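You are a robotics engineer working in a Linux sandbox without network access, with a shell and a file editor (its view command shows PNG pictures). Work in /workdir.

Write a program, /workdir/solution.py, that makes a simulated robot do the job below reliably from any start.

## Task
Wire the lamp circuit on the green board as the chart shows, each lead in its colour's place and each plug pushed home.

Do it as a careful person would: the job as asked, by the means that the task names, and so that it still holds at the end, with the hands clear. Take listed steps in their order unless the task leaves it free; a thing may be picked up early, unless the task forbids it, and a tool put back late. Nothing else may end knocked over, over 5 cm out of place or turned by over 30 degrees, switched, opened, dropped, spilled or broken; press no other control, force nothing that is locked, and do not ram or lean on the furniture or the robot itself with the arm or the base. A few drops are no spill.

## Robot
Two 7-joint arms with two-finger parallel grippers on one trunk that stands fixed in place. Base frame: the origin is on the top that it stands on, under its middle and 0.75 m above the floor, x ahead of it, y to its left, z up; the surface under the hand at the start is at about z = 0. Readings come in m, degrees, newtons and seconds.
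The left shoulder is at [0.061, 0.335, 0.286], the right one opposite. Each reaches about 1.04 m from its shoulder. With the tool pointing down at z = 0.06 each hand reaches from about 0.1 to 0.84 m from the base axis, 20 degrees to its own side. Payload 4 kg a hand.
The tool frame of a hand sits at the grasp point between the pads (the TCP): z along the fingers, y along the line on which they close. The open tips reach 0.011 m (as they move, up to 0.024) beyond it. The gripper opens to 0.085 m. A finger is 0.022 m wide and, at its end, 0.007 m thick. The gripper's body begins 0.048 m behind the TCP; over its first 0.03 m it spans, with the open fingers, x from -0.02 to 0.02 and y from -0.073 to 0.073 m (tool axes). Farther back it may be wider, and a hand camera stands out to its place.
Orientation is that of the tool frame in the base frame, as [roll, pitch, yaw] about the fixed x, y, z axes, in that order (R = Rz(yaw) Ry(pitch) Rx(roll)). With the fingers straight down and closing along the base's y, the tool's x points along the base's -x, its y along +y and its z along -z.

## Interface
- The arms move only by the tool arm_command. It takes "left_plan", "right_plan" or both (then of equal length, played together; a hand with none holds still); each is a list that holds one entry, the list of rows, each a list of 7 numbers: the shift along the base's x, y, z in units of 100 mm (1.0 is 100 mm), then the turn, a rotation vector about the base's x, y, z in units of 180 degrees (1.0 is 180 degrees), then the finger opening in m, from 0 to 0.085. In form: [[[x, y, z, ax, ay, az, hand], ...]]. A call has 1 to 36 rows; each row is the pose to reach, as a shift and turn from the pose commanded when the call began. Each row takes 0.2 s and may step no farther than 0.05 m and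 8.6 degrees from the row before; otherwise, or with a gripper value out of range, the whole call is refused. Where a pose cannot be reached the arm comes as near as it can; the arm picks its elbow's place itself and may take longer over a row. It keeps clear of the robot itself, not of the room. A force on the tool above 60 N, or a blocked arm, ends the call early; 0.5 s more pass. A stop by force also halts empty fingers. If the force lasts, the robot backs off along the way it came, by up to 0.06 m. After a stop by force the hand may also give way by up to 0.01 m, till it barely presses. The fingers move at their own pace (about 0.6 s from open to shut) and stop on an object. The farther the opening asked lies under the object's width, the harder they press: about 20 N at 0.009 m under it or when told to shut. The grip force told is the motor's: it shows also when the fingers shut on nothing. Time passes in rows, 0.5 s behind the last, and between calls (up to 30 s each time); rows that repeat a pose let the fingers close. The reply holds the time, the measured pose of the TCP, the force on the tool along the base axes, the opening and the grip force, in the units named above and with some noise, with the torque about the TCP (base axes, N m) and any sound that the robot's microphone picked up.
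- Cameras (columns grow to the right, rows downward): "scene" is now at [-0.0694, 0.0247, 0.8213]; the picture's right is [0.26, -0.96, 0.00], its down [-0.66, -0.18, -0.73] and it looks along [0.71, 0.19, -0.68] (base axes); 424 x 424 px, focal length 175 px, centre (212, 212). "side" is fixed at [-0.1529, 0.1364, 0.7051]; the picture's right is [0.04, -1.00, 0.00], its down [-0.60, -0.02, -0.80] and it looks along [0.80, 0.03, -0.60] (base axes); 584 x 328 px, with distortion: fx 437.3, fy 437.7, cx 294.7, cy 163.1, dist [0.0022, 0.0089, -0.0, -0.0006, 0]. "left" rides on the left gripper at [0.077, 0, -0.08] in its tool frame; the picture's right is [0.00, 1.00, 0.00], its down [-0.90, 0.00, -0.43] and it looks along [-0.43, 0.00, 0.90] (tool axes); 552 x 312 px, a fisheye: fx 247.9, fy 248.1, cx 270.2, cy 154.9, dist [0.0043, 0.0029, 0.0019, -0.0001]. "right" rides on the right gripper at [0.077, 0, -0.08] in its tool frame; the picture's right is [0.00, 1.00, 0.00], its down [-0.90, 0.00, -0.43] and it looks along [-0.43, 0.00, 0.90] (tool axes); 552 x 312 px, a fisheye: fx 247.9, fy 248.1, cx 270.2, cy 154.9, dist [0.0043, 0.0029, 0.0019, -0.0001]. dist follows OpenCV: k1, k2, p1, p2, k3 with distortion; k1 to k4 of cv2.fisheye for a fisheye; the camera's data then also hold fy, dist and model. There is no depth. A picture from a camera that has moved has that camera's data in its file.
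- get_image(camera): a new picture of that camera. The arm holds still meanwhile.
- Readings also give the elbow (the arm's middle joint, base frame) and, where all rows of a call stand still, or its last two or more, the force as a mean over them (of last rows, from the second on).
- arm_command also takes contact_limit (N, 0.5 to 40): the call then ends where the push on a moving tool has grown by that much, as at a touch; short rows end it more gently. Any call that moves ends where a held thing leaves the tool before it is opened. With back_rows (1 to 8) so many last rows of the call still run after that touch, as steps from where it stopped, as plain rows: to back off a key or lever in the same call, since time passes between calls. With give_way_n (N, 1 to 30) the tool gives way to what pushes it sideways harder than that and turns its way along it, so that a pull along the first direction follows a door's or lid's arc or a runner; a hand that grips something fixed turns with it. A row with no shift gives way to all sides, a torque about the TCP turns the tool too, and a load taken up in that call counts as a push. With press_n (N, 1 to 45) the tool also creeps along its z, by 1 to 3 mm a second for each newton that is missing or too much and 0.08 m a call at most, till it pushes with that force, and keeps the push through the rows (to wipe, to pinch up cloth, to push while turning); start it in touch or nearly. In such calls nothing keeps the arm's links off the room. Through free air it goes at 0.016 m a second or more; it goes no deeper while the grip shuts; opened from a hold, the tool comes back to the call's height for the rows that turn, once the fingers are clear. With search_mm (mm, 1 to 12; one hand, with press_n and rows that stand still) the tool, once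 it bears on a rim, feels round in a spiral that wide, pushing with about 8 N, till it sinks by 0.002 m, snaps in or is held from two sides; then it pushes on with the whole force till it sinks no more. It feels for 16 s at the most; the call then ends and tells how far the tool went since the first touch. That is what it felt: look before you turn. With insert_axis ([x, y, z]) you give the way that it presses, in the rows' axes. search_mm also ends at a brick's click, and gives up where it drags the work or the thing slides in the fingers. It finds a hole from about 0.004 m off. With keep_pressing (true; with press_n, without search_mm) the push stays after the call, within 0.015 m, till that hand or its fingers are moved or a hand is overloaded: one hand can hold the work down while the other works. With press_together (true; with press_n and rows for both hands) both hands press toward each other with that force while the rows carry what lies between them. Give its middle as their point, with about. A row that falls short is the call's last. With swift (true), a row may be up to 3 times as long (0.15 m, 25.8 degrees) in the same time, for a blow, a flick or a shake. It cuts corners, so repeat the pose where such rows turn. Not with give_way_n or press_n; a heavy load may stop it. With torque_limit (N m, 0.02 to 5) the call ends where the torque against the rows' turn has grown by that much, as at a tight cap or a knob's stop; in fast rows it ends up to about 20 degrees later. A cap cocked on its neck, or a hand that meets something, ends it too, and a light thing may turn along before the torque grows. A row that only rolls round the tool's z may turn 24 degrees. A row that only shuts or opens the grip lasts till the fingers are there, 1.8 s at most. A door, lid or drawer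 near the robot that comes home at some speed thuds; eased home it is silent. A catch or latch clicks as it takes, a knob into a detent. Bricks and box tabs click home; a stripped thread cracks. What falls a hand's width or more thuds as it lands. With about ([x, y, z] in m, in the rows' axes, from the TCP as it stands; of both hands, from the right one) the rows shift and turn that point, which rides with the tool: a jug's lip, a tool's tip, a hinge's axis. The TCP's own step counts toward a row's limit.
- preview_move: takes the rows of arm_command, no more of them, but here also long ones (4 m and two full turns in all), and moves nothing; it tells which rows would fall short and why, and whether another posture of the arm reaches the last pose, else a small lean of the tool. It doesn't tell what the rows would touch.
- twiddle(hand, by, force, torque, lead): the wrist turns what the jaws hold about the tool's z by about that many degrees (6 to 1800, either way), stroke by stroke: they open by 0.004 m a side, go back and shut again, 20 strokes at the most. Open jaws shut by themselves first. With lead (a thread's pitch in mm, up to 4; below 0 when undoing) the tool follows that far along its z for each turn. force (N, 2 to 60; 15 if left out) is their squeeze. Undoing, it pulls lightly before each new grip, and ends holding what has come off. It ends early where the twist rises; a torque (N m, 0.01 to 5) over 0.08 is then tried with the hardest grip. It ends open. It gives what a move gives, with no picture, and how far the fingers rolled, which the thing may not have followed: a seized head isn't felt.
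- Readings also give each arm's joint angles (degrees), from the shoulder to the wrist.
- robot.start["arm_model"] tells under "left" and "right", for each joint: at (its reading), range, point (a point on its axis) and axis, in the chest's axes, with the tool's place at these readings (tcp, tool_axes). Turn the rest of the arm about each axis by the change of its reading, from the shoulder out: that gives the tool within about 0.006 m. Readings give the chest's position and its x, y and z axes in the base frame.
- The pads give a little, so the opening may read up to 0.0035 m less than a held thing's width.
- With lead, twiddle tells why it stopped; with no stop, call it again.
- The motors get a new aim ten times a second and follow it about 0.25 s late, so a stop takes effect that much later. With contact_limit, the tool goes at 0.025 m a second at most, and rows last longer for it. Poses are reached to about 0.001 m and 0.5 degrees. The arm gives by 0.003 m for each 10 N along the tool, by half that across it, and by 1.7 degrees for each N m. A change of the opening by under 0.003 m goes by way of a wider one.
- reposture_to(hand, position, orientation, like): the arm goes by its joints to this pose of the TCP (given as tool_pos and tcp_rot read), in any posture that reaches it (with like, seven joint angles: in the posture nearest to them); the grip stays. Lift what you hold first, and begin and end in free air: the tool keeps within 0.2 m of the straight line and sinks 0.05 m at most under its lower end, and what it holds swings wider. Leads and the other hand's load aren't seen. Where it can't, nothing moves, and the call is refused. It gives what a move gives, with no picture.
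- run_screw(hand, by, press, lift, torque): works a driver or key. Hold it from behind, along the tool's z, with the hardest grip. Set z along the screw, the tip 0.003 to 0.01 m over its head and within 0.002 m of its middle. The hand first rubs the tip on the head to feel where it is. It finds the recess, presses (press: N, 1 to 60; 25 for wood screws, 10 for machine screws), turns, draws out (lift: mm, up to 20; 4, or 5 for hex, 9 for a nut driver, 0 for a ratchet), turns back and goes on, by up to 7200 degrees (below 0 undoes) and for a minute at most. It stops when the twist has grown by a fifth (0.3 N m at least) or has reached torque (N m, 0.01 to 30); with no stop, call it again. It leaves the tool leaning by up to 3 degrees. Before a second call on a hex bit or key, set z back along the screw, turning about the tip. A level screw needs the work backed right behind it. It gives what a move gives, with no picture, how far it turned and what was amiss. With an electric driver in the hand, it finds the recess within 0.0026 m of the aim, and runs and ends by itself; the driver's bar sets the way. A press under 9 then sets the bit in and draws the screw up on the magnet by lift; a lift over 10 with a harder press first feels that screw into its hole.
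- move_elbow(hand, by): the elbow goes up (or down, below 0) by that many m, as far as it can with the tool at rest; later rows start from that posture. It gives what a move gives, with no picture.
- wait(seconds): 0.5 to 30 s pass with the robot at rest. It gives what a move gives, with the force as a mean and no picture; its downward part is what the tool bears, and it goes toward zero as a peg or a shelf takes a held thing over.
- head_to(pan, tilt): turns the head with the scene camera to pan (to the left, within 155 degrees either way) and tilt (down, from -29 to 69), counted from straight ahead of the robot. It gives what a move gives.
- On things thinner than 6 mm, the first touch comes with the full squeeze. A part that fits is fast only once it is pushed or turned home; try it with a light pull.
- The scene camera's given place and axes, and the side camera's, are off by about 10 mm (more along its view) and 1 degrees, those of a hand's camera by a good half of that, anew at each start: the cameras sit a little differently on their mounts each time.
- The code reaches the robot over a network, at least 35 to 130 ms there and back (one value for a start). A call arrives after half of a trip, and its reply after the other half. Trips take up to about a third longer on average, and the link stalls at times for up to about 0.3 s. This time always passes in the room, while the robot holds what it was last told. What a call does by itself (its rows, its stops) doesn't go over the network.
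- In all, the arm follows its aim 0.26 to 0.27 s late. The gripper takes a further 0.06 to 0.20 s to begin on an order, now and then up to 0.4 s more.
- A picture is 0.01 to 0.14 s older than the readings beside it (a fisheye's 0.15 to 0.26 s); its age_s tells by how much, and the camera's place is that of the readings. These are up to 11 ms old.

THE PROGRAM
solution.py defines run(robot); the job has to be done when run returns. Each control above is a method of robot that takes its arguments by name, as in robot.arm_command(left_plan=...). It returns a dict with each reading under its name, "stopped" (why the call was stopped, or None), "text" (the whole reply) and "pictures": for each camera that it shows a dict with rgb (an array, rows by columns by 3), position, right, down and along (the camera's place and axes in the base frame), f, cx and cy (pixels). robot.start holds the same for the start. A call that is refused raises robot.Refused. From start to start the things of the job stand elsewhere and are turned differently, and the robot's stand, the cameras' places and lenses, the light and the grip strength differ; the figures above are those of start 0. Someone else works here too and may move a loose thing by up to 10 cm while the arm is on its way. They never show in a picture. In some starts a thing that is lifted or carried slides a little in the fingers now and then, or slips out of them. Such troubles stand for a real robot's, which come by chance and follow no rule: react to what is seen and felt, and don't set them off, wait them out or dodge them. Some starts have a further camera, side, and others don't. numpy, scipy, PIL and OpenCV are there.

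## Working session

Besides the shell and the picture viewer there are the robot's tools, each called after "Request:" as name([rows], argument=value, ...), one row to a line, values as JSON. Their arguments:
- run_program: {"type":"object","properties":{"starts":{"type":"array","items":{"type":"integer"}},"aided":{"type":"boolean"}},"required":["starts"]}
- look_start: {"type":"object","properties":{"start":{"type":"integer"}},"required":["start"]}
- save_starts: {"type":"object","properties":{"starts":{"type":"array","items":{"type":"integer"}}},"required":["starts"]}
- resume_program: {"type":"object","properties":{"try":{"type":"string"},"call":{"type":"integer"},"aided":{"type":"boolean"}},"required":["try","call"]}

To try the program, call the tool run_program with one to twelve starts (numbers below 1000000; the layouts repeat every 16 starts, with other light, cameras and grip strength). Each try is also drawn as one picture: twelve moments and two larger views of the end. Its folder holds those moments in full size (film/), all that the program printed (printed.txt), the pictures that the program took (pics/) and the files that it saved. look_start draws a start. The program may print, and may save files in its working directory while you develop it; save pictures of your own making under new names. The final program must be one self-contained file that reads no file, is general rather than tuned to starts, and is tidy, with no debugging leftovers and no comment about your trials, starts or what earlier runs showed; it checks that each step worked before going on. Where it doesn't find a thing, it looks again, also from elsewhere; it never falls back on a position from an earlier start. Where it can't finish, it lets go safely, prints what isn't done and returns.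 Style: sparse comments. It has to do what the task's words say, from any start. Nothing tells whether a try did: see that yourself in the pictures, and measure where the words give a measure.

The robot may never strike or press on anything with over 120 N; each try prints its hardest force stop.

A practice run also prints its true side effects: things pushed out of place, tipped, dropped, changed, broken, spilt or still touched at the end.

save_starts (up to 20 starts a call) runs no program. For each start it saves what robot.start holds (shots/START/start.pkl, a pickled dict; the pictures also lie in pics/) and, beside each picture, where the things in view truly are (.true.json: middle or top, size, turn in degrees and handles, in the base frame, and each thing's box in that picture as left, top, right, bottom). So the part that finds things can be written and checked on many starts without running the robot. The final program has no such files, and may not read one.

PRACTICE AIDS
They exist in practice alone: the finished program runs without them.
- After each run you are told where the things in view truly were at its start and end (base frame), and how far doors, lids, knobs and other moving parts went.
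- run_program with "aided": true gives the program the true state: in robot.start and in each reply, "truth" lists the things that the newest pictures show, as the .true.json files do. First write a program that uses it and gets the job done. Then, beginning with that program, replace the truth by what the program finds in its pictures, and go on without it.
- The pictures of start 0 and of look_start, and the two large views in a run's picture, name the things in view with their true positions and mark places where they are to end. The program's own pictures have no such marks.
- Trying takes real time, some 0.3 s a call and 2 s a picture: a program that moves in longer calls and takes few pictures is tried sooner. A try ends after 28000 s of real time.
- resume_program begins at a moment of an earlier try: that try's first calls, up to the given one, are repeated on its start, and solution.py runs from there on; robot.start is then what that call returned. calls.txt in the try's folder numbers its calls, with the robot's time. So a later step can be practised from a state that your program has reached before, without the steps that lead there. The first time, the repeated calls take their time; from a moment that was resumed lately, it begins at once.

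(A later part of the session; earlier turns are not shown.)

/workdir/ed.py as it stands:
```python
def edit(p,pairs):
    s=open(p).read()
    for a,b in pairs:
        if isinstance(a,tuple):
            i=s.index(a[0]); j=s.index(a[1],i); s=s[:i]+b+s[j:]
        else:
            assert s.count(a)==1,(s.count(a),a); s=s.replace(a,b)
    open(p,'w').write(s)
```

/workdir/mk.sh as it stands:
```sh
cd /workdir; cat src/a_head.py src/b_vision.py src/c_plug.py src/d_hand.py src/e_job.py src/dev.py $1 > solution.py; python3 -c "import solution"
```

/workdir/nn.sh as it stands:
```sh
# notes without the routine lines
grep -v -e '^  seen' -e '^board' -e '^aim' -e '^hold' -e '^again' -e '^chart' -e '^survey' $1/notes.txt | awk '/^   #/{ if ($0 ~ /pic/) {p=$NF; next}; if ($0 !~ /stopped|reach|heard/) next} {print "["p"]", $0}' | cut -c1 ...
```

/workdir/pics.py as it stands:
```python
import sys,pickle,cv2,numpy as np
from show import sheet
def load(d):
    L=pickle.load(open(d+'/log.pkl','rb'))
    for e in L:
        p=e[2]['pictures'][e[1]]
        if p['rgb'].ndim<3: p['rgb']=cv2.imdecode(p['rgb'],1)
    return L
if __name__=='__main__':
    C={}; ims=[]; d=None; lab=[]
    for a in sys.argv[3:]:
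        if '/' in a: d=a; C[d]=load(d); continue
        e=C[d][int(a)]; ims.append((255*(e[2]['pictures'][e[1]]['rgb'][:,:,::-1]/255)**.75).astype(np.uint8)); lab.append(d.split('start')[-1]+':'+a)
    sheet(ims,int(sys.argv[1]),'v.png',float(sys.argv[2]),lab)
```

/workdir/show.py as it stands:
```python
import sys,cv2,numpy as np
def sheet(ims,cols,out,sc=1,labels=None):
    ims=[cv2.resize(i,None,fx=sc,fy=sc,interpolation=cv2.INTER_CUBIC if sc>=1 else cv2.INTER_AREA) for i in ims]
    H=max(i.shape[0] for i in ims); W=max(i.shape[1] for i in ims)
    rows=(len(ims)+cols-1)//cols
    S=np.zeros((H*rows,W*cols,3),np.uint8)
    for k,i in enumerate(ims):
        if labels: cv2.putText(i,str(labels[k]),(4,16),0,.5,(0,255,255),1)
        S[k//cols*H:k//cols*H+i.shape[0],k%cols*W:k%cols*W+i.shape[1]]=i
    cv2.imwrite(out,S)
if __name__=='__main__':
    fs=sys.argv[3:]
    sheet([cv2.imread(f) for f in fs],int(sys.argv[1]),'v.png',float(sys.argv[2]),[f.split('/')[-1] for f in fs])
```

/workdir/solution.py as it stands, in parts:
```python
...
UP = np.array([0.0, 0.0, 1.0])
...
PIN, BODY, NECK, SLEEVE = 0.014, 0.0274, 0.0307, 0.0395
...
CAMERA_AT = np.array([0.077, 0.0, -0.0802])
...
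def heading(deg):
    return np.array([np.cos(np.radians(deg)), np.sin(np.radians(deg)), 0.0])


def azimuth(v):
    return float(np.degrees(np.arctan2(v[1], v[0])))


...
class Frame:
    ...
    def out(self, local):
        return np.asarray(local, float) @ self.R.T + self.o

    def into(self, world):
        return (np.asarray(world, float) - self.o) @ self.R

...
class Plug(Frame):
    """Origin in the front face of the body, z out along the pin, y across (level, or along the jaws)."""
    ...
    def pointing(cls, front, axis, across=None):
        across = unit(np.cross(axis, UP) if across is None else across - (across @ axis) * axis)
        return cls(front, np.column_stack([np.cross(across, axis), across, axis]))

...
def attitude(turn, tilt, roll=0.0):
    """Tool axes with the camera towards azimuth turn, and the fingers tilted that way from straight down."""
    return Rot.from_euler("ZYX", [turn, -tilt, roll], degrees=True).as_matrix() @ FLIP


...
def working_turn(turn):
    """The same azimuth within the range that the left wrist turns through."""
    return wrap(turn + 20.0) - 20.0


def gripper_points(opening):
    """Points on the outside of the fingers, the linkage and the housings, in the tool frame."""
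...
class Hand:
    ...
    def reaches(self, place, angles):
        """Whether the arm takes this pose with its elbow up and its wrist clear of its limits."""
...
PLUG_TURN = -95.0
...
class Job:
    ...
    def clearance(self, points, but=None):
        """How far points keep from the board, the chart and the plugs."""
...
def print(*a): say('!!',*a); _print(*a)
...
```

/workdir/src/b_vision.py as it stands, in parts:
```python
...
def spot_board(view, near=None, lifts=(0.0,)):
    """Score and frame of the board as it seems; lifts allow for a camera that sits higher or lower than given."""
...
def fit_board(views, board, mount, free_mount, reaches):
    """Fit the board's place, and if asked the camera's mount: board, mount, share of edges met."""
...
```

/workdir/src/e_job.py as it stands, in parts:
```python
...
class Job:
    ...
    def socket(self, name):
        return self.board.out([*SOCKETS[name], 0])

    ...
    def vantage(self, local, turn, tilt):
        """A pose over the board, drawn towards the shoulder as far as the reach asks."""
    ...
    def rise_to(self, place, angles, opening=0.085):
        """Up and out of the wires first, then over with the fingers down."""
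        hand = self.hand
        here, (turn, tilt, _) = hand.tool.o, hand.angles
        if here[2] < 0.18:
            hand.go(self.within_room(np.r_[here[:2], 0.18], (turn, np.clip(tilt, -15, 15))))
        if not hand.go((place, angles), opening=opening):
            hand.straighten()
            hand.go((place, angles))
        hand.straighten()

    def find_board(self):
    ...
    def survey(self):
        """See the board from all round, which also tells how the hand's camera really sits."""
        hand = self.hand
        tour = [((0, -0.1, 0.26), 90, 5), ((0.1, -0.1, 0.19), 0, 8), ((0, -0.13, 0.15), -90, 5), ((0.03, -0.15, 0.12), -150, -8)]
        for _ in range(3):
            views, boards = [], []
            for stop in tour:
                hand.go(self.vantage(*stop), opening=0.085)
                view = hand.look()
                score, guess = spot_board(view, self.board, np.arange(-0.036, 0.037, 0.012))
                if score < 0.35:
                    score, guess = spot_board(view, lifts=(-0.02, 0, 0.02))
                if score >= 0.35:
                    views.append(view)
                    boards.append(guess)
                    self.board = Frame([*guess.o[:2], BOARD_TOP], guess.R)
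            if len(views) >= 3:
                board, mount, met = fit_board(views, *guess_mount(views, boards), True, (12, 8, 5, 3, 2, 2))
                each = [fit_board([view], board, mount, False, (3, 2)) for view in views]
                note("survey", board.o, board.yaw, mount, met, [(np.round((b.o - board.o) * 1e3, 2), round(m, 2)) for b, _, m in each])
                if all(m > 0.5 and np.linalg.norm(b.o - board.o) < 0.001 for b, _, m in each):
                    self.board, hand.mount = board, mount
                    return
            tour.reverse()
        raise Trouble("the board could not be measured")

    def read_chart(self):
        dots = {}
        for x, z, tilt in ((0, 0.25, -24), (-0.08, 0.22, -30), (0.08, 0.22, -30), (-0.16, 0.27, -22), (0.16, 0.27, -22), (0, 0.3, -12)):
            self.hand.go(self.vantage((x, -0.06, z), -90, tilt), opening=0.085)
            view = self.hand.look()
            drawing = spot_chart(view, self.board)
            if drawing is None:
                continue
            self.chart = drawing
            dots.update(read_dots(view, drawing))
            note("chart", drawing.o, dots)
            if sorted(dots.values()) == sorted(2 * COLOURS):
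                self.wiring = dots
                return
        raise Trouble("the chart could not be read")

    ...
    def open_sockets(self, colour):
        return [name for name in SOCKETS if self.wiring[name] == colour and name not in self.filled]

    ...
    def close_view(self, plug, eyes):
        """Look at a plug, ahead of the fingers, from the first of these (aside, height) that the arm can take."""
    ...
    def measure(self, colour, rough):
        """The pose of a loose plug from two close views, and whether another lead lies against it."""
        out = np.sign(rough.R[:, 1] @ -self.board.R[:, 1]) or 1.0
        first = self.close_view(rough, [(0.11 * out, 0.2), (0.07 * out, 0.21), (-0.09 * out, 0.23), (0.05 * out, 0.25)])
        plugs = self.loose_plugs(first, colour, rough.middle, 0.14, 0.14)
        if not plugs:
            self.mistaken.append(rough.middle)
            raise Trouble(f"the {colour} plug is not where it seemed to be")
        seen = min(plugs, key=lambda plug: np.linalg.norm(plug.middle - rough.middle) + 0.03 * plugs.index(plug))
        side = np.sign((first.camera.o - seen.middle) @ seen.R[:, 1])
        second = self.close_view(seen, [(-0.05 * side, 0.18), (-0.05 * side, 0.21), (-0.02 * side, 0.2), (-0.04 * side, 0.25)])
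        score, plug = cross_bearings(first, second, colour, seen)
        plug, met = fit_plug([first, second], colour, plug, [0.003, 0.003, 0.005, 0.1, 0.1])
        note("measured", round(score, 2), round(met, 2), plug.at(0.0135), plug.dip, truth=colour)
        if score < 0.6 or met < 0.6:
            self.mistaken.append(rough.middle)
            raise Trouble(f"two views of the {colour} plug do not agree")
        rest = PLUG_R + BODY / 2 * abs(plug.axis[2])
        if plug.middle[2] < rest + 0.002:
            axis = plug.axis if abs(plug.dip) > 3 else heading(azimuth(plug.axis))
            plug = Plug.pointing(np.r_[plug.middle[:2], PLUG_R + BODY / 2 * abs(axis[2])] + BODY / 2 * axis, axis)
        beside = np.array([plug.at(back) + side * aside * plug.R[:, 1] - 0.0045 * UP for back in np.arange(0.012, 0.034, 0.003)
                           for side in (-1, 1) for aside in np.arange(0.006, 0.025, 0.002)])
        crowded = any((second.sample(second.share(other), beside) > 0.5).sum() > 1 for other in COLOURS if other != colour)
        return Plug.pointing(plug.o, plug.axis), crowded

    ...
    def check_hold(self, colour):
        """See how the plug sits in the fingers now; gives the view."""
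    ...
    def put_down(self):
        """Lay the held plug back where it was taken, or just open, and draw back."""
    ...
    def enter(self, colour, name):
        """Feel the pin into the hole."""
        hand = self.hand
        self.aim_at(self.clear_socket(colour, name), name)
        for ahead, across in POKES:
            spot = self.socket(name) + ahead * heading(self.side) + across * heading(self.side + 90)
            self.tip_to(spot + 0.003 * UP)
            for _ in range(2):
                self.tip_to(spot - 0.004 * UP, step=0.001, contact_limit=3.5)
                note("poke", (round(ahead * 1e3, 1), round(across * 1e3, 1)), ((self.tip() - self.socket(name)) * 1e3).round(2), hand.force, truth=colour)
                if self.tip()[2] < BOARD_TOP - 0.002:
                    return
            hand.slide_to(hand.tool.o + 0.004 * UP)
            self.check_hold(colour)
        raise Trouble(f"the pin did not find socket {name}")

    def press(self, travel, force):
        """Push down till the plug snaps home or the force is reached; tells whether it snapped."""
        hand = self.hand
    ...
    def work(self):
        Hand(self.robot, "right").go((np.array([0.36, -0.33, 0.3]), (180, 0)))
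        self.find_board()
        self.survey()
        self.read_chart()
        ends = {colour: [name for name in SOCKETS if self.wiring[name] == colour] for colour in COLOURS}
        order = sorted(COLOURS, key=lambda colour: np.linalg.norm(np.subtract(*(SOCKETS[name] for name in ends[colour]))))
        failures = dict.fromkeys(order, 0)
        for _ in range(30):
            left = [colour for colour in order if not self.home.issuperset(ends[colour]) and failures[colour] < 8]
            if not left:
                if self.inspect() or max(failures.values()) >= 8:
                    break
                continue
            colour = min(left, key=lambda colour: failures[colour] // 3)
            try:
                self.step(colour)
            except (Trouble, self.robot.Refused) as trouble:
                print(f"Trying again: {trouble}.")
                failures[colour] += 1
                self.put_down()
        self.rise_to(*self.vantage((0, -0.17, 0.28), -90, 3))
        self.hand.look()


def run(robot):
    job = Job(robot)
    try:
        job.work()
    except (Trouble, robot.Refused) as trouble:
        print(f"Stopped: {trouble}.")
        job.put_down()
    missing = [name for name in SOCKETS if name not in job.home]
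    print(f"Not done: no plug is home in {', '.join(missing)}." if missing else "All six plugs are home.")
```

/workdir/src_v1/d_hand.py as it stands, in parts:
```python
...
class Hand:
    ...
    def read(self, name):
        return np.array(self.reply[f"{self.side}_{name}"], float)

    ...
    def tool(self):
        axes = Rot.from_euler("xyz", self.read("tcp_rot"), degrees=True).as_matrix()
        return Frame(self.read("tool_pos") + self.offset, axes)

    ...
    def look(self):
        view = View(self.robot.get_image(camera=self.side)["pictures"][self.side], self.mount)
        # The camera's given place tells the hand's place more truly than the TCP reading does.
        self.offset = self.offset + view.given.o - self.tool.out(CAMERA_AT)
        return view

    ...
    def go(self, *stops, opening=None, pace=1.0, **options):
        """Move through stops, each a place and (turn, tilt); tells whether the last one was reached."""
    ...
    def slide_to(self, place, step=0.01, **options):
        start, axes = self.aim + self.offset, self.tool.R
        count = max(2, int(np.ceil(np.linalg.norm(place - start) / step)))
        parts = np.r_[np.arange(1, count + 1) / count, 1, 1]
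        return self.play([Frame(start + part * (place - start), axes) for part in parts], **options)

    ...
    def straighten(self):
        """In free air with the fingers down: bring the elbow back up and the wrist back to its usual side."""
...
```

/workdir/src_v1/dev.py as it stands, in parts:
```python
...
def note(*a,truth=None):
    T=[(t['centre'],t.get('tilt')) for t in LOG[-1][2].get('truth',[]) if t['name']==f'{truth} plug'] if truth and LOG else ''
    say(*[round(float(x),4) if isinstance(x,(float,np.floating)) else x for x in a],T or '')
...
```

```bash
cd /workdir && grep -c repo runs/016_*/notes.txt; grep -n -B14 -A3 'plug is out of reach' runs/016_start34/notes.txt | cut -c1-200; sh nn.sh runs/016_start43 170 | grep -v 'as much as was asked'
```

```text
runs/016_start32/notes.txt:0
runs/016_start33/notes.txt:0
runs/016_start34/notes.txt:0
runs/016_start35/notes.txt:0
runs/016_start36/notes.txt:0
runs/016_start37/notes.txt:0
runs/016_start39/notes.txt:0
runs/016_start40/notes.txt:1
runs/016_start41/notes.txt:0
runs/016_start43/notes.txt:1
66-   #38 102.2 arm_ l  [0.5969, 0.3966, 0.1811] [-95 -15   0] F [0.05, -0.11, 0.41] w 0.0258 0.2 q [ -7  38 -15  80  27  65  79]  
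67-   #39 105.2 arm_ l  [0.6545, 0.34, 0.3118] [-49   3   0] F [0.2, 0.1, 0.16] w 0.0854 0.1 q [ -7  41 -12  47   5  91  48]  
68-   #40 pic left 13
69-board [0.542  0.4703 0.032 ] 40.914 0.9722 
70-  seen red 0.96 [ 0.097 -0.261 -0.026] -11 
71-  seen red 0.86 [-0.328 -0.18  -0.026] 169 
72-  seen yellow 0.94 [ 0.183 -0.189 -0.026] 34 
73-  seen blue 0.96 [ 0.159 -0.15  -0.026] -1 
74-  seen blue 0.92 [-0.271 -0.14  -0.026] 179 
75-== take yellow [ 0.183 -0.189 -0.026] to C 
76-   #41 112.8 arm_ l  [0.699, 0.4046, 0.1352] [75 26  0] F [0.1, -0.5, 0.6] w 0.0406 0.0 q [ 18  52  28  66   4  58 -79]  
77-   #42 114.0 arm_ l  [0.6992, 0.405, 0.1299] [75 28  0] F [0.15, -0.22, -0.33] w 0.0406 0.0 q [ 20  53  29  68   5  57 -80]  
78-   #43 pic left 14
79-  seen yellow 1.0 [ 0.181 -0.19  -0.026] 34 
80:!! Trying again: the plug is out of reach.
81-   #44 116.1 arm_ l  [0.6995, 0.4057, 0.1796] [76 16  0] F [0.06, -0.19, 0.26] w 0.0407 0.2 q [ 10  50  22  57  -2  70 -70]  
82-   #45 121.5 arm_ l  [0.6536, 0.3417, 0.3118] [-49   3   0] F [0.13, 0.1, 0.05] w 0.0847 0.1 q [ -7  41 -13  47   6  91  47]  
83-   #46 pic left 15
[5] == take yellow [-0.186 -0.237 -0.026] to B 
[7] measured 1.0 1.0 [0.5544 0.1237 0.0064] -0.7077 
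[7] grasp (0.0, array([0.5662, 0.1388, 0.0249]), (-127.92631874700378, 50.0), 0.03) False 
[12] across [0. 0. 0.] 
[12] poke (-0.5, 0.0) [ 0.13  1.42 -2.72] [1.86 1.18 1.96] 
[12]    #33 92.6 arm_ l {'contact_limit': 15} [0.5711, 0.3779, 0.0645] [-95 -40   0] F [0.9, 0.7, 0.9] w 0.0128 26.7 q [ 10  52 -11  92  56  64  39] stopped in row 17 (le
[12] pressed [0.9 0.7 0.9] snap 
[12] front [0.3392 1.3529 0.8427] 
[13] == take yellow [ 0.243 -0.177 -0.026] to C 
[15] measured 1.0 1.0 [0.8076 0.4646 0.0071] -1.0245 
[15] grasp (0.0, array([0.7978, 0.4481, 0.0249]), (59.31446456400454, 50.0), 0.03) False 
[20] across [0.     0.0062 0.    ] 
[20]    #58 141.8 arm_ l {'contact_limit': 3.5} [0.6117, 0.4242, 0.078] [-60 -40   0] F [-0.6, 0.5, 1.1] w 0.0128 25.6 q [ 4 65 -8 54 37 90 41] stopped in row 7 (left han
[20] poke (-0.5, 0.0) [-0.   -0.13  0.12] [-0.6  0.5  1.1] 
[20]    #59 143.2 arm_ l {'contact_limit': 3.5} [0.6117, 0.4241, 0.078] [-60 -40   0] F [0.1, 0.3, 1.1] w 0.0128 25.2 q [ 4 65 -8 54 37 90 41] stopped in row 4 (left hand
[20] poke (-0.5, 0.0) [ 0.03 -0.12  0.16] [0.1 0.3 1.1] 
[21]    #63 148.5 arm_ l {'contact_limit': 3.5} [0.6099, 0.4262, 0.077] [-59 -40   1] F [-0.1, -0.1, 1.3] w 0.0128 25.9 q [ 4 65 -8 55 37 90 41] stopped in row 8 (left ha
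[21] poke (-1.8, -0.8) [-1.4   2.8  -0.58] [-0.1 -0.1  1.3] 
[21]    #64 149.9 arm_ l {'contact_limit': 3.5} [0.6098, 0.4259, 0.077] [-59 -40   1] F [0.4, 1.5, 1.6] w 0.0128 26.2 q [ 4 65 -8 55 37 90 41] stopped in row 4 (left hand
[21] poke (-1.8, -0.8) [-1.5   2.59 -0.54] [0.4 1.5 1.6] 
[22]    #68 155.0 arm_ l {'contact_limit': 3.5} [0.6114, 0.426, 0.0778] [-59 -40   1] F [-0.9, 0.9, 1.4] w 0.0128 25.8 q [ 4 65 -8 54 37 90 41] stopped in row 7 (left han
[22] poke (-1.8, 0.8) [-0.37  2.08 -0.07] [-0.9  0.9  1.4] 
[22]    #69 156.6 arm_ l {'contact_limit': 3.5} [0.6114, 0.426, 0.0777] [-59 -40   1] F [0.9, -0.5, 2.0] w 0.0128 25.9 q [ 4 65 -8 54 37 90 41] stopped in row 5 (left han
[22] poke (-1.8, 0.8) [-0.41  2.15 -0.14] [ 0.9 -0.5  2. ] 
[23]    #73 161.6 arm_ l {'contact_limit': 3.5} [0.611, 0.4222, 0.078] [-59 -40   1] F [0.4, 0.3, 0.9] w 0.0128 26.2 q [ 4 65 -8 54 37 90 41] stopped in row 7 (left hand)
[23] poke (0.8, -0.8) [-0.32 -1.23  0.46] [0.4 0.3 0.9] 
[23]    #74 163.1 arm_ l {'contact_limit': 3.5} [0.611, 0.4222, 0.078] [-59 -40   1] F [-0.2, -0.5, 1.2] w 0.0128 25.9 q [ 4 65 -8 54 37 90 41] stopped in row 4 (left han
[23] poke (0.8, -0.8) [-0.32 -1.23  0.46] [-0.2 -0.5  1.2] 
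[24]    #78 168.0 arm_ l {'contact_limit': 3.5} [0.6122, 0.4227, 0.078] [-59 -40   1] F [0.1, 1.2, 1.4] w 0.0128 25.4 q [ 4 65 -7 54 37 90 41] stopped in row 6 (left hand
[24] poke (0.8, 0.8) [ 0.93 -0.47  0.46] [0.1 1.2 1.4] 
[24]    #79 169.3 arm_ l {'contact_limit': 3.5} [0.6122, 0.4227, 0.078] [-59 -40   1] F [0.1, 0.2, 1.6] w 0.0128 26.0 q [ 4 65 -7 54 37 90 41] stopped in row 3 (left hand
[24] poke (0.8, 0.8) [ 0.93 -0.47  0.46] [0.1 0.2 1.6] 
[25]    #83 174.2 arm_ l {'contact_limit': 3.5} [0.6099, 0.4236, 0.0778] [-59 -40   1] F [-0.1, 0.0, 1.9] w 0.0128 25.9 q [ 4 65 -7 55 37 90 41] stopped in row 6 (left ha
[25] poke (-0.5, -1.5) [-1.25  0.    0.21] [-0.1  0.   1.9] 
[25]    #84 175.8 arm_ l {'contact_limit': 3.5} [0.6099, 0.4236, 0.0778] [-59 -40   1] F [0.0, 0.5, 0.4] w 0.0128 25.9 q [ 4 65 -7 55 37 90 41] stopped in row 5 (left han
[25] poke (-0.5, -1.5) [-1.25  0.    0.21] [0.  0.5 0.4] 
[26]    #88 180.7 arm_ l {'contact_limit': 3.5} [0.6126, 0.4244, 0.0779] [-59 -40   1] F [-0.1, 0.2, 1.3] w 0.0128 26.0 q [ 4 65 -7 54 37 90 41] stopped in row 6 (left ha
[26] poke (-0.5, 1.5) [1.36 0.64 0.2 ] [-0.1  0.2  1.3] 
[26]    #89 182.2 arm_ l {'contact_limit': 3.5} [0.6122, 0.4248, 0.0778] [-59 -40   1] F [0.6, 0.3, 1.6] w 0.0128 25.6 q [ 4 65 -7 54 37 90 41] stopped in row 5 (left han
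[26] poke (-0.5, 1.5) [0.96 1.04 0.1 ] [0.6 0.3 1.6] 
[27] poke (-3.1, 0.0) [-1.49  3.46 -3.11] [-0.23  0.74  2.03] 
[27]    #94 192.0 arm_ l {'contact_limit': 15} [0.6105, 0.4267, 0.0641] [-59 -41   1] F [-3.26, -1.32, 13.99] w 0.0128 25.5 q [ 4 66 -7 54 37 89 41]  {'heard': 'snap'}
[27] pressed [-3.26 -1.32 13.99] snap 
[27] front [-1.0282  3.5086  0.5472] 
[28] == take red [ 0.254 -0.198 -0.026] to A 
[30] measured 1.0 1.0 [0.8312 0.4623 0.006 ] -0.1437 
[30] grasp (0.0, array([0.8123, 0.4655, 0.0249]), (-9.58869800105657, 50.0), 0.03) False 
[35] across [0. 0. 0.] 
[35]    #120 245.9 arm_ l {'contact_limit': 3.5} [0.529, 0.3358, 0.0766] [-94 -40   0] F [1.2, 3.0, 0.4] w 0.0128 25.6 q [  9  50 -23  97  59  71  29] stopped in row 8 (l
[35] poke (-0.5, 0.0) [ 0.72  1.95 -1.76] [1.2 3.  0.4] 
[35] poke (-0.5, 0.0) [ 0.79  1.79 -1.86] [1.6  4.01 2.36] 
[36]    #125 253.2 arm_ l {'contact_limit': 3.5} [0.5285, 0.3359, 0.0753] [-94 -40   1] F [2.6, 0.36, 1.7] w 0.0128 26.1 q [  9  50 -23  97  59  70  29] stopped in row 10
[36] poke (-1.8, -0.8) [ 0.4   1.54 -2.77] [2.6  0.36 1.7 ] 
[36]    #126 257.5 arm_ l {'contact_limit': 15} [0.5287, 0.3353, 0.0646] [-94 -41   1] F [1.3, 0.5, 1.0] w 0.0128 25.7 q [ 10  52 -22  97  60  70  28] stopped in row 18 (
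[36] pressed [1.3 0.5 1. ] snap 
[36] front [0.5623 1.5081 0.7567] 
[37] == take red [-0.111 -0.162 -0.026] to + 
[39] measured 0.99 1.0 [0.5525 0.2284 0.0072] 0.1237 
[39] grasp (-0.3, array([0.5648, 0.243 , 0.0279]), (-130.33946173688784, 50.0), 0.023) True 
[44] across [0. 0. 0.] 
[44] poke (-0.5, 0.0) [ 0.46  0.35 -3.21] [0.03 0.34 2.2 ] 
[44]    #151 308.1 arm_ l {'contact_limit': 15} [0.4249, 0.2941, 0.0647] [-95 -40   0] F [-0.3, 1.8, 1.2] w 0.0129 26.1 q [ 20  46 -20 112  54  65  16] stopped in row 16 
[44] pressed [-0.3  1.8  1.2] snap 
[44] front [0.3211 0.5584 0.3883] 
[45] == take blue [ 0.287 -0.085 -0.026] to D 
[47] measured 1.0 0.91 [0.7718 0.561  0.0067] 0.1786 
[47] grasp (0.5, array([0.7617, 0.5474, 0.0258]), (53.21943638496734, 45.0), 0.03) False 
[49] freed 0.0767 [ 0.47 -0.07 -0.09] 
[53] across [0. 0. 0.] 
[53]    #178 362.8 arm_ l {'contact_limit': 3.5} [0.6465, 0.4634, 0.0748] [-75 -46   1] F [0.9, 1.0, 0.2] w 0.0126 25.7 q [ -2  68 -23  57  61  90  44] stopped in row 8 (
[53] poke (-0.5, 0.0) [ 0.16  2.15 -0.83] [0.9 1.  0.2] 
[53]    #179 364.3 arm_ l {'contact_limit': 3.5} [0.6466, 0.4629, 0.0754] [-75 -46   1] F [0.6, 1.2, 2.2] w 0.0126 26.2 q [ -2  68 -23  57  60  90  45] stopped in row 4 (
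[53] poke (-0.5, 0.0) [ 0.26  1.5  -0.3 ] [0.6 1.2 2.2] 
[54]    #183 369.5 arm_ l {'contact_limit': 3.5} [0.6455, 0.4632, 0.0757] [-75 -46   1] F [1.2, 1.2, 1.0] w 0.0126 25.2 q [ -2  67 -23  57  60  90  44] stopped in row 7 (
[54] poke (-1.8, -0.8) [-0.58  1.56  0.34] [1.2 1.2 1. ] 
[54]    #184 371.0 arm_ l {'contact_limit': 3.5} [0.6451, 0.4629, 0.0758] [-74 -46   1] F [0.5, 0.9, 0.7] w 0.0126 25.3 q [ -2  67 -22  58  60  90  44] stopped in row 4 (
[54] poke (-1.8, -0.8) [-0.87  1.45  0.52] [0.5 0.9 0.7] 
[55]    #188 376.6 arm_ l {'contact_limit': 3.5} [0.6467, 0.4639, 0.0728] [-75 -46   0] F [-2.29, 1.12, 1.91] w 0.0126 25.8 q [ -2  68 -22  56  60  90  45] stopped in row
[55] poke (-1.8, 0.8) [-0.6   2.23 -2.78] [-2.29  1.12  1.91] 
[55]    #189 381.0 arm_ l {'contact_limit': 15} [0.6472, 0.4636, 0.0628] [-74 -46   1] F [-4.14, -2.09, 13.93] w 0.0126 25.9 q [ -1  69 -22  56  60  90  44]  {'heard': 's
[55] pressed [-4.14 -2.09 13.93] snap 
[55] front [-0.2198  2.3012  1.4566] 
[56] == take blue [-0.161 -0.147 -0.026] to - 
[58] measured 1.0 0.85 [0.5057 0.2037 0.007 ] 0.699 
[58] grasp (0.3, array([0.515 , 0.2203, 0.0249]), (-119.28256559485742, 50.0), 0.023) False 
[63] across [0. 0. 0.] 
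[63]    #215 428.7 arm_ l {'contact_limit': 3.5} [0.4619, 0.2613, 0.0743] [-95 -40   1] F [0.5, -0.1, -0.5] w 0.0128 26.0 q [ 47  47  19 103  28  54  42] stopped in row 8
[63] poke (-0.5, 0.0) [ 1.23  0.99 -2.75] [ 0.5 -0.1 -0.5] 
[63]    #216 432.5 arm_ l {'contact_limit': 15} [0.4619, 0.2609, 0.0646] [-95 -41   0] F [-0.9, 1.0, 1.1] w 0.0128 26.0 q [ 47  48  19 103  28  53  42] stopped in row 16 
[63] pressed [-0.9  1.   1.1] snap 
[63] front [1.1605 0.7534 1.6179] 
[64] stands B 0.91 1.0 [-0.1  0.1  0.3] 
[64] stands - 0.82 0.7 [-0.   0.1  0.9] 
[64] stands A 0.47 0.76 [-0.1  0.   0.7] 
[64] stands D 0.0 0.0 [ 0.  0. 14.] 
[64] stands C 0.6 0.57 [0.  0.  0.8] 
[64] stands + 0.48 0.84 [-0.1 -0.1  5.6] 
[65] stands D 0.83 0.85 [-0.1  0.   0.9] 
[65] stands C 0.56 0.87 [-0.2 -0.1  1.3] 
[65] stands A 0.48 0.89 [0.  0.  0.4] 
[65] stands + 0.61 0.74 [0.  0.1 0.7] 
[66] stands C 0.26 0.5 [ 0.3 -0.   9.4] 
[66] stands A 0.66 0.89 [-0.   0.   0.8] 
[66] stands + 0.63 0.55 [-0.   0.  -0.4] 
[67] stands C 0.35 0.52 [-0.1 -0.1  8.7] 
[67] stands A 0.47 0.92 [0.1 0.1 1.5] 
[67] stands + 0.26 0.87 [0.  0.  2.7] 
[68] stands C 0.21 0.59 [ 0. -0.  0.] 
[68] stands A 0.66 0.87 [-0.1 -0.   0.6] 
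[68] stands + 0.62 0.84 [0.1 0.  3.3] 
[69] stands C 0.59 0.78 [-0.2 -0.2  1.3] 
[69] stands A 0.45 0.87 [0.  0.1 1.1] 
[69] stands + 0.71 0.89 [-0.  -0.1  0.4] 
[69] == push C 
[70] stands C 0.68 0.65 [-0.1 -0.   1.7] 
[70] neck width 0.0068 
[70]    #241 475.9 arm_ l {'contact_limit': 20} [0.607, 0.4337, 0.0893] [-59 -42   0] F [1.2, 1.1, 1.6] w 0.0068 25.7 q [16 65 24 55 14 86 55] stopped in row 12 (left han
[70] pressed [1.2 1.1 1.6]  
[70] corner 0.0324 
[70] == push A 
[71] stands A 0.66 0.74 [ 0.1  0.1 -0.6] 
[71] neck width 0.0072 
[71]    #251 496.0 arm_ l {'contact_limit': 20} [0.5304, 0.3447, 0.088] [-95 -42   0] F [-0.4, 1.6, 1.3] w 0.0072 25.7 q [34 48 17 97 35 55 49] stopped in row 11 (left ha
[71] pressed [-0.4  1.6  1.3]  
[71] corner 0.0312 
[71] == push + 
[72] stands + 0.67 0.95 [-0.1  0.   1.1] 
[73] stands D 0.0 0.0 [ 0.  0. 14.] 
[73] stands B 0.88 1.0 [-0.1  0.   0.4] 
[73] stands - 0.83 0.63 [-0.   0.1  0.6] 
[74] stands D 0.82 0.8 [-0.1  0.   0.8] 
[75] !! All six plugs are home.
```

```bash
cd /workdir && sh nn.sh runs/016_start41 170 | grep -v 'as much as was asked' | tail -32; grep -h across runs/016_*/notes.txt | sort | uniq -c
```

```text
[50] measured 1.0 0.92 [0.8003 0.5073 0.0058] 1.321 
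[50] grasp (0.0, array([0.7848, 0.4963, 0.0249]), (35.3436159815443, 50.0), 0.03) False 
[55] across [0. 0. 0.] 
[55] poke (-0.5, 0.0) [-0.41  1.01 -2.85] [-0.59 -0.17  2.22] 
[55]    #173 372.1 arm_ l {'contact_limit': 15} [0.6759, 0.5343, 0.0653] [-70 -40   0] F [-3.79, -2.75, 14.24] w 0.0128 33.0 q [ 0 71  6 43 33 82 63]  {'heard': 'snap'}
[55] pressed [-3.79 -2.75 14.24] snap 
[55] front [-0.0028  1.2644  0.8166] 
[56] stands A 0.66 0.97 [-0.  0.  1.] 
[56] stands - 0.82 0.76 [-0.   0.1  0.4] 
[56] stands + 0.47 0.82 [ 0.  -0.   5.8] 
[56] stands B 0.76 0.87 [-0.2 -0.  -1.8] 
[56] stands C 0.0 0.0 [ 0.  0. 14.] 
[56] stands D 0.0 0.0 [ 0.  0. 14.] 
[57] stands C 0.8 0.96 [0.  0.  0.9] 
[57] stands D 0.83 0.8 [0.  0.  0.4] 
[57] stands + 0.58 0.79 [-0.  -0.1  2. ] 
[57] stands B 0.66 0.91 [-0.1  0.   1. ] 
[58] stands + 0.53 0.76 [0.  0.  3.2] 
[59] stands + 0.56 0.79 [0.  0.  1.3] 
[60] stands + 0.63 0.68 [-0.1 -0.1  6.6] 
[61] stands + 0.28 0.76 [ 0.  -0.1  1.7] 
[61] == push + 
[62] stands + 0.67 0.95 [ 0.2 -0.1  1.6] 
[63] stands A 0.65 1.0 [-0.1 -0.   1.1] 
[63] stands - 0.82 0.89 [-0.1  0.1  0.3] 
[63] stands B 0.75 0.89 [-0.  -0.  -1.5] 
[63] stands C 0.0 0.0 [ 0.  0. 14.] 
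[63] stands D 0.0 0.04 [-0.  0. 14.] 
[64] stands C 0.83 0.96 [-0.1 -0.   0.9] 
[64] stands D 0.83 0.78 [-0.   0.   0.5] 
[64] stands B 0.69 0.93 [-0.1  0.1  1.1] 
[65] !! All six plugs are home.
      1 across [0.     0.0031 0.    ] 
      2 across [0.     0.0062 0.    ] 
     51 across [0. 0. 0.] 
```

```bash
cd /workdir && grep -n -B2 -A1 repo runs/016_*/notes.txt | cut -c1-190; sed -n 83,100p runs/016_start34/notes.txt | cut -c1-200; cat > cv.py <<'E'
from solution import *
from builtins import print
from pics import load
import pickle
L=load('runs/016_start34'); n,cam,r,s=L[14]
class R: start=pickle.load(open('shots/2/start.pkl','rb'))
j=Job(R); j.board=Frame(*s['board']); j.chart=Frame(*s['chart']); j.room=s['room']; j.filled=s['filled']; print(j.room)
ax=heading(j.board.yaw+34); plug=Plug.pointing(j.board.out([.181,-.19,-.026])+BODY/2*ax,ax)
turn=working_turn(azimuth(plug.axis))
for angles in ((turn, 28), (turn, 14), (np.clip(turn, -150, 100), 5), (PLUG_TURN, 5)):
  for aside,height in [(.11,.2),(-.11,.2),(.05,.18),(-.05,.18),(.05,.21),(-.05,.21),(.02,.2),(-.02,.2),(.04,.25),(-.04,.25)]:
    eye = plug.middle + aside * plug.R[:, 1] + height * (UP - np.tan(np.radians(angles[1] - 19)) * heading(angles[0]))
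    place = eye - attitude(*angles) @ CAMERA_AT
    points = Frame(place, attitude(*angles)).out(gripper_points(0.04))
    print(np.round(angles),aside,height,j.hand.reaches(place,angles),round(j.clearance(points),3),round(j.board.into(points)[:,0].max(),3))
E
python3 cv.py
```

```text
runs/016_start40/notes.txt-275-   #147 316.6 arm_ l  [0.6766, 0.4938, 0.1796] [-70 -15   0] F [0.07, 0.12, 0.28] w 0.0257 0.1 q [-18  57 -31  45  39  89  65]  
runs/016_start40/notes.txt-276-   #148 319.2 arm_ l  [0.6675, 0.358, 0.3111] [-38   3   0] F [0.11, -0.18, 0.07] w 0.0853 0.0 q [-16  46 -36  43  23  94  30]  
runs/016_start40/notes.txt:277:   #149 322.1 repo l  [0.667, 0.3578, 0.3112] [-38   3   0] F [-0.9, 0.8, 0.2] w 0.0853 0.0 q [  1  42  12  44 -10  92  46]  
runs/016_start40/notes.txt-278-   #150 pic left 47
--
runs/016_start43/notes.txt-349-   #193 388.6 arm_ l  [0.6549, 0.4359, 0.1799] [-75 -15   0] F [-0.14, -0.32, 0.28] w 0.0254 0.0 q [-18  53 -38  57  43  86  59]  
runs/016_start43/notes.txt-350-   #194 391.3 arm_ l  [0.6332, 0.3002, 0.3121] [-44   3   0] F [-0.08, 0.07, 0.47] w 0.0851 0.1 q [-15  42 -42  53  25  90  27]  
runs/016_start43/notes.txt:351:   #195 394.5 repo l  [0.6335, 0.3005, 0.3121] [-44   3   0] F [1.1, 0.4, 0.0] w 0.0851 0.0 q [ 7 36 12 54 -9 88 47]  
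runs/016_start43/notes.txt-352-   #196 pic left 56
   #46 pic left 15
board [0.5421 0.4699 0.032 ] 40.9293 0.9784 
  seen red 0.97 [ 0.097 -0.26  -0.026] -6 
  seen red 0.86 [-0.327 -0.18  -0.026] 169 
  seen yellow 0.93 [ 0.183 -0.189 -0.026] 34 
  seen yellow 0.63 [ 0.027 -0.092 -0.026] 94 
  seen blue 0.94 [ 0.16  -0.149 -0.026] -1 
  seen blue 0.92 [-0.271 -0.14  -0.026] 179 
== take yellow [ 0.183 -0.189 -0.026] to C 
   #47 129.6 arm_ l  [0.6992, 0.4073, 0.1359] [75 26  0] F [1.0, -0.8, 0.1] w 0.0398 0.0 q [ 18  52  27  67   5  58 -79]  
   #48 130.8 arm_ l  [0.7007, 0.4068, 0.1292] [75 28  0] F [0.0, 0.25, -0.06] w 0.0398 0.0 q [ 19  53  28  67   6  57 -81]  
   #49 pic left 16
  seen yellow 1.0 [ 0.181 -0.188 -0.026] 34 
   #50 133.1 arm_ l  [0.8073, 0.3821, 0.0998] [75 28  0] F [0.25, -0.04, 0.07] w 0.0398 0.1 q [ 12  73  27  24   2  79 -80]  
   #51 pic left 17
measured 0.98 1.0 [0.8025 0.4437 0.0065] -0.6696 
grasp (0.0, array([0.7975, 0.4253, 0.0249]), (74.7315638477603, 50.0), 0.03) False 
   #52 135.8 arm_ l  [0.7984, 0.4242, 0.0755] [74 50  1] F [-0.04, -0.13, 0.1] w 0.0299 0.0 q [ 22  76  39  42  14  64 -92]  
0.27
[75. 28.] 0.11 0.2 False 0.028 0.242
[75. 28.] -0.11 0.2 True 0.045 0.119
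[75. 28.] 0.05 0.18 False 0.059 0.211
[75. 28.] -0.05 0.18 True 0.065 0.155
[75. 28.] 0.05 0.21 False 0.063 0.207
[75. 28.] -0.05 0.21 True 0.085 0.151
[75. 28.] 0.02 0.2 False 0.078 0.192
[75. 28.] -0.02 0.2 True 0.098 0.169
[75. 28.] 0.04 0.25 False 0.074 0.196
[75. 28.] -0.04 0.25 True 0.118 0.152
[75. 14.] 0.11 0.2 False -0.015 0.285
[75. 14.] -0.11 0.2 True 0.05 0.162
[75. 14.] 0.05 0.18 False 0.02 0.25
[75. 14.] -0.05 0.18 True 0.061 0.194
[75. 14.] 0.05 0.21 False 0.018 0.252
[75. 14.] -0.05 0.21 True 0.074 0.196
[75. 14.] 0.02 0.2 False 0.035 0.235
[75. 14.] -0.02 0.2 True 0.058 0.212
[75. 14.] 0.04 0.25 False 0.02 0.25
[75. 14.] -0.04 0.25 True 0.065 0.205
[75.  5.] 0.11 0.2 False -0.043 0.313
[75.  5.] -0.11 0.2 True 0.06 0.19
[75.  5.] 0.05 0.18 False -0.005 0.275
[75.  5.] -0.05 0.18 True 0.051 0.219
[75.  5.] 0.05 0.21 False -0.011 0.281
[75.  5.] -0.05 0.21 True 0.044 0.226
[75.  5.] 0.02 0.2 False 0.007 0.263
[75.  5.] -0.02 0.2 False 0.03 0.24
[75.  5.] 0.04 0.25 False -0.014 0.284
[75.  5.] -0.04 0.25 False 0.031 0.239
[-95.   5.] 0.11 0.2 False -0.063 0.333
[-95.   5.] -0.11 0.2 True 0.06 0.21
[-95.   5.] 0.05 0.18 False -0.033 0.303
[-95.   5.] -0.05 0.18 False 0.023 0.247
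[-95.   5.] 0.05 0.21 False -0.028 0.298
[-95.   5.] -0.05 0.21 False 0.028 0.242
[-95.   5.] 0.02 0.2 False -0.013 0.283
[-95.   5.] -0.02 0.2 False 0.01 0.26
[-95.   5.] 0.04 0.25 False -0.015 0.285
[-95.   5.] -0.04 0.25 False 0.03 0.24
```

```bash
cd /workdir && cp -r src src_v2 && cat > e1.py <<'E'
from ed import edit
edit('src/e_job.py',[
('''        """Up and out of the wires first, then over with the fingers down."""
''','''        """Up and out of the wires first, then over with the fingers down; tells whether the hand got there."""
'''),
('''        if not hand.go((place, angles), opening=opening):
            hand.straighten()
            hand.go((place, angles))
        hand.straighten()
''','''        there = hand.go((place, angles), opening=opening)
        if not there:
            hand.straighten()
            there = hand.go((place, angles))
        if place[2] > 0.2:
            hand.straighten()
        return there
'''),
('''                hand.go(self.vantage(*stop), opening=0.085)
                view = hand.look()
                score, guess = spot_board(view, self.board, np''','''                if not self.rise_to(*self.vantage(*stop)):
                    continue
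                view = hand.look()
                score, guess = spot_board(view, self.board, np'''),
('''                board, mount, met = fit_board(views, *guess_mount''','''                board, mount, _ = fit_board(views, *guess_mount'''),
('''board.o, board.yaw, mount, met, [(''','''board.o, board.yaw, mount, [('''),
('''            self.hand.go(self.vantage((x, -0.06, z), -90, tilt), opening=0.085)
''','''            self.rise_to(*self.vantage((x, -0.06, z), -90, tilt))
'''),
('''(-0.09 * out, 0.23), (0.05 * out, 0.25)])''','''(-0.11 * out, 0.2), (0.06 * out, 0.25)])'''),
('''        second = self.close_view(seen, [(-0.05 * side, 0.18), (-0.05 * side, 0.21), (-0.02 * side, 0.2), (-0.04 * side, 0.25)])
''','''        second = self.close_view(seen, [(-0.05 * side, 0.18), (-0.05 * side, 0.21), (-0.02 * side, 0.2),
                                        (0.015 * side, 0.18), (-0.04 * side, 0.25)])
'''),
('''            hand.slide_to(hand.tool.o + 0.004 * UP)
            self.check_hold(colour)
''','''            hand.slide_to(hand.tool.o + 0.004 * UP)
            if hand.read("grip_width") < 0.009:
                # The plug may have stayed behind in the socket.
                self.filled.add(name)
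            self.check_hold(colour)
'''),
('''        self.find_board()
        self.survey()
''','''        self.find_board()
        self.rise_to(np.r_[self.hand.tool.o[:2], 0.37], (165, 0))
        self.survey()
'''),
('''        self.rise_to(*self.vantage((0, -0.17, 0.28), -90, 3))
        self.hand.look()

''','''
    def withdraw(self):
        self.put_down()
        if self.board is not None:
            self.rise_to(*self.vantage((0, -0.17, 0.28), -90, 3))

'''),
('''    try:
        job.work()
    except (Trouble, robot.Refused) as trouble:
        print(f"Stopped: {trouble}.")
        job.put_down()
''','''    for part in (job.work, job.withdraw):
        try:
            part()
        except (Trouble, robot.Refused) as trouble:
            print(f"Stopped: {trouble}.")
'''),
])
E
python3 e1.py && cat > src/exp7.py <<'E'

# lets the plug slip at a random point of each first carry
import random
DROPPED=set(); _carry=Job.carry
def carry(self,colour,name):
    key=(colour,len(self.open_sockets(colour)))
    if key in DROPPED: return _carry(self,colour,name)
    DROPPED.add(key)
    hand=self.hand; real=hand.play
    rnd=random.Random(int(abs(self.board.o[0])*1e4)+len(DROPPED))
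    def play(poses,**o):
        hand.play=real
        f=rnd.uniform(0.1,1.0); k=int(f*len(poses)); note('== drop at',f)
        if not real(poses[:k],**o): return False
        hand.opening=0.02; real([poses[k-1]]*2); hand.opening=0.0
        return real(poses[k:],**o)
    hand.play=play
    try: return _carry(self,colour,name)
    finally: hand.play=real
Job.carry=carry
E
sh mk.sh src/exp7.py
```

```text
(no output)
```

Request:
run_program(starts=[36,101,2,8], aided=true)

```text
start 36: the program ran to its end; ended at 776 s after 419 calls; force stops 0; side effects: none; picture: runs/020_start36/film.png
truly, at the start (base frame, m): red lead middle [0.573, 0.163, 0.003]; red plug middle [0.415, 0.022, 0.006], turned -83.0 degrees; red plug middle [0.731, 0.304, 0.006], turned -87.0 degrees; yellow lead middle [0.53, 0.261, 0.004]; yellow plug middle [0.35, 0.148, 0.006], turned 152.0 degrees; yellow plug middle [0.711, 0.37, 0.006], turned 126.0 degrees; blue lead middle [0.531, 0.258, 0.003]; blue plug middle [0.386, 0.104, 0.006], turned -150.0 degrees; blue plug middle [0.677, 0.411, 0.006], turned -66.0 degrees; slide switch middle [0.459, 0.406, 0.044], slid to 0.0 (shut 0.0, open 0.014); wiring chart middle [0.329, 0.585, 0.133], turned 41.0 degrees; circuit board middle [0.488, 0.396, 0.033], turned 48.0 degrees
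truly, at the end (base frame, m): red lead middle [0.508, 0.346, 0.107]; red plug middle [0.405, 0.289, 0.045], turned -138.0 degrees; red plug middle [0.508, 0.33, 0.045], turned -6.0 degrees; yellow lead middle [0.546, 0.417, 0.143]; yellow plug middle [0.549, 0.374, 0.045], turned -72.0 degrees; yellow plug middle [0.577, 0.42, 0.045], turned 125.0 degrees; blue lead middle [0.539, 0.363, 0.131]; blue plug middle [0.444, 0.253, 0.045], turned -142.0 degrees; blue plug middle [0.616, 0.462, 0.045], turned 111.0 degrees; slide switch middle [0.459, 0.406, 0.044], slid to 0.0 (shut 0.0, open 0.014); circuit board middle [0.488, 0.396, 0.033], turned 48.0 degrees
truly, parts that move: slide switch slides from 0 (shut) to 14 (open) mm: 0 at the start, 0 to 0 on the way, 0 at the end
Trying again: the yellow plug slipped out.
Trying again: the yellow plug slipped out.
Trying again: the red plug slipped out.
Trying again: the red plug slipped out.
Trying again: the blue plug slipped out.
Trying again: the pin did not find socket -.
Trying again: the blue plug slipped out.
All six plugs are home.

start 101: the program ran to its end; ended at 746 s after 360 calls; force stops 0; side effects: none; picture: runs/020_start101/film.png
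truly, at the start (base frame, m): red lead middle [0.634, 0.231, 0.003]; red plug middle [0.475, 0.092, 0.006], turned -80.0 degrees; red plug middle [0.791, 0.372, 0.006], turned -79.0 degrees; yellow lead middle [0.563, 0.174, 0.004]; yellow plug middle [0.394, 0.047, 0.006], turned 158.0 degrees; yellow plug middle [0.741, 0.288, 0.006], turned -151.0 degrees; blue lead middle [0.533, 0.278, 0.003]; blue plug middle [0.376, 0.135, 0.006], turned -133.0 degrees; blue plug middle [0.69, 0.42, 0.006], turned -71.0 degrees; slide switch middle [0.406, 0.39, 0.044], slid to 0.0 (shut 0.0, open 0.014); circuit board middle [0.435, 0.381, 0.033], turned 48.0 degrees; wiring chart middle [0.314, 0.586, 0.133], turned 50.0 degrees
truly, at the end (base frame, m): red lead middle [0.384, 0.252, 0.065]; red plug middle [0.354, 0.272, 0.045], turned -67.0 degrees; red plug middle [0.456, 0.314, 0.045], turned 136.0 degrees; yellow lead middle [0.496, 0.392, 0.16]; yellow plug middle [0.496, 0.359, 0.046], turned -139.0 degrees; yellow plug middle [0.524, 0.405, 0.045], turned -145.0 degrees; blue lead middle [0.495, 0.342, 0.071]; blue plug middle [0.392, 0.237, 0.045], turned -173.0 degrees; blue plug middle [0.562, 0.448, 0.045], turned 112.0 degrees; slide switch middle [0.406, 0.39, 0.044], slid to 0.0 (shut 0.0, open 0.014); circuit board middle [0.435, 0.381, 0.033], turned 48.0 degrees
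truly, parts that move: slide switch slides from 0 (shut) to 14 (open) mm: 0 at the start, 0 to 0 on the way, 0 at the end
Trying again: the yellow plug slipped out.
Trying again: the yellow plug slipped out.
Trying again: the red plug slipped out.
Trying again: the red plug slipped out.
Trying again: the red plug lay awkwardly.
Trying again: the blue plug slipped out.
Trying again: the blue plug slipped out.
All six plugs are home.

start 2: the program ran to its end; ended at 623 s after 298 calls; force stops 0; side effects: none; picture: runs/020_start2/film.png
truly, at the start (base frame, m): red lead middle [0.601, 0.23, 0.003]; red plug middle [0.417, 0.124, 0.006], turned -158.0 degrees; red plug middle [0.785, 0.336, 0.006], turned 179.0 degrees; yellow lead middle [0.629, 0.259, 0.004]; yellow plug middle [0.483, 0.111, 0.006], turned 156.0 degrees; yellow plug middle [0.772, 0.412, 0.006], turned -58.0 degrees; blue lead middle [0.595, 0.325, 0.003]; blue plug middle [0.432, 0.191, 0.006], turned -136.0 degrees; blue plug middle [0.759, 0.46, 0.006], turned -74.0 degrees; slide switch middle [0.515, 0.484, 0.044], slid to 0.0 (shut 0.0, open 0.014); circuit board middle [0.542, 0.471, 0.033], turned 41.0 degrees; wiring chart middle [0.295, 0.61, 0.133], turned 42.0 degrees
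truly, at the end (base frame, m): red lead middle [0.491, 0.427, 0.146]; red plug middle [0.448, 0.373, 0.045], turned -139.0 degrees; red plug middle [0.555, 0.402, 0.045], turned -143.0 degrees; yellow lead middle [0.562, 0.506, 0.079]; yellow plug middle [0.6, 0.441, 0.045], turned -51.0 degrees; yellow plug middle [0.634, 0.484, 0.045], turned 87.0 degrees; blue lead middle [0.584, 0.441, 0.087]; blue plug middle [0.482, 0.334, 0.045], turned -95.0 degrees; blue plug middle [0.677, 0.521, 0.045], turned 100.0 degrees; slide switch middle [0.515, 0.484, 0.044], slid to 0.0 (shut 0.0, open 0.014); circuit board middle [0.542, 0.471, 0.033], turned 41.0 degrees
truly, parts that move: slide switch slides from 0 (shut) to 14 (open) mm: 0 at the start, 0 to 0 on the way, 0 at the end
Trying again: the yellow plug slipped out.
Trying again: the yellow plug slipped out.
Trying again: the red plug slipped out.
Trying again: the red plug slipped out.
Trying again: the blue plug slipped out.
Trying again: the blue plug slipped out.
All six plugs are home.

start 8: the program ran to its end; ended at 723 s after 359 calls; force stops 0; side effects: none; picture: runs/020_start8/film.png
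truly, at the start (base frame, m): red lead middle [0.728, 0.287, 0.003]; red plug middle [0.581, 0.134, 0.006], turned -79.0 degrees; red plug middle [0.875, 0.44, 0.006], turned -83.0 degrees; yellow lead middle [0.58, 0.321, 0.004]; yellow plug middle [0.388, 0.231, 0.006], turned -117.0 degrees; yellow plug middle [0.765, 0.421, 0.006], turned 130.0 degrees; blue lead middle [0.648, 0.413, 0.003]; blue plug middle [0.537, 0.236, 0.006], turned -70.0 degrees; blue plug middle [0.758, 0.591, 0.006], turned -62.0 degrees; wiring chart middle [0.293, 0.557, 0.133], turned 43.0 degrees; circuit board middle [0.534, 0.465, 0.033], turned 51.0 degrees
truly, at the end (base frame, m): red lead middle [0.47, 0.426, 0.117]; red plug middle [0.461, 0.351, 0.045], turned -96.0 degrees; red plug middle [0.56, 0.4, 0.045], turned 130.0 degrees; yellow lead middle [0.554, 0.495, 0.074]; yellow plug middle [0.597, 0.447, 0.045], turned -106.0 degrees; yellow plug middle [0.622, 0.495, 0.045], turned 41.0 degrees; blue lead middle [0.586, 0.404, 0.05]; blue plug middle [0.536, 0.216, 0.007], turned -96.0 degrees; blue plug middle [0.706, 0.508, 0.02], turned 180.0 degrees; slide switch middle [0.505, 0.472, 0.044], slid to 0.0 (shut 0.0, open 0.014); circuit board middle [0.535, 0.464, 0.033], turned 52.0 degrees
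truly, parts that move: slide switch slides from 0 (shut) to 14 (open) mm: 0 at the start, 0 to 0 on the way, 0 at the end
Trying again: the yellow plug slipped out.
Trying again: the yellow plug slipped out.
Trying again: the red plug slipped out.
Trying again: the red plug slipped out.
Trying again: the blue plug slipped out.
Trying again: the blue plug does not sit right in the fingers.
Trying again: the blue plug does not sit right in the fingers.
Trying again: the blue plug does not sit right in the fingers.
Trying again: the blue plug does not sit right in the fingers.
Trying again: the blue plug does not sit right in the fingers.
Trying again: the blue plug does not sit right in the fingers.
Trying again: the blue plug does not sit right in the fingers.
Not done: no plug is home in -, A, D.
```

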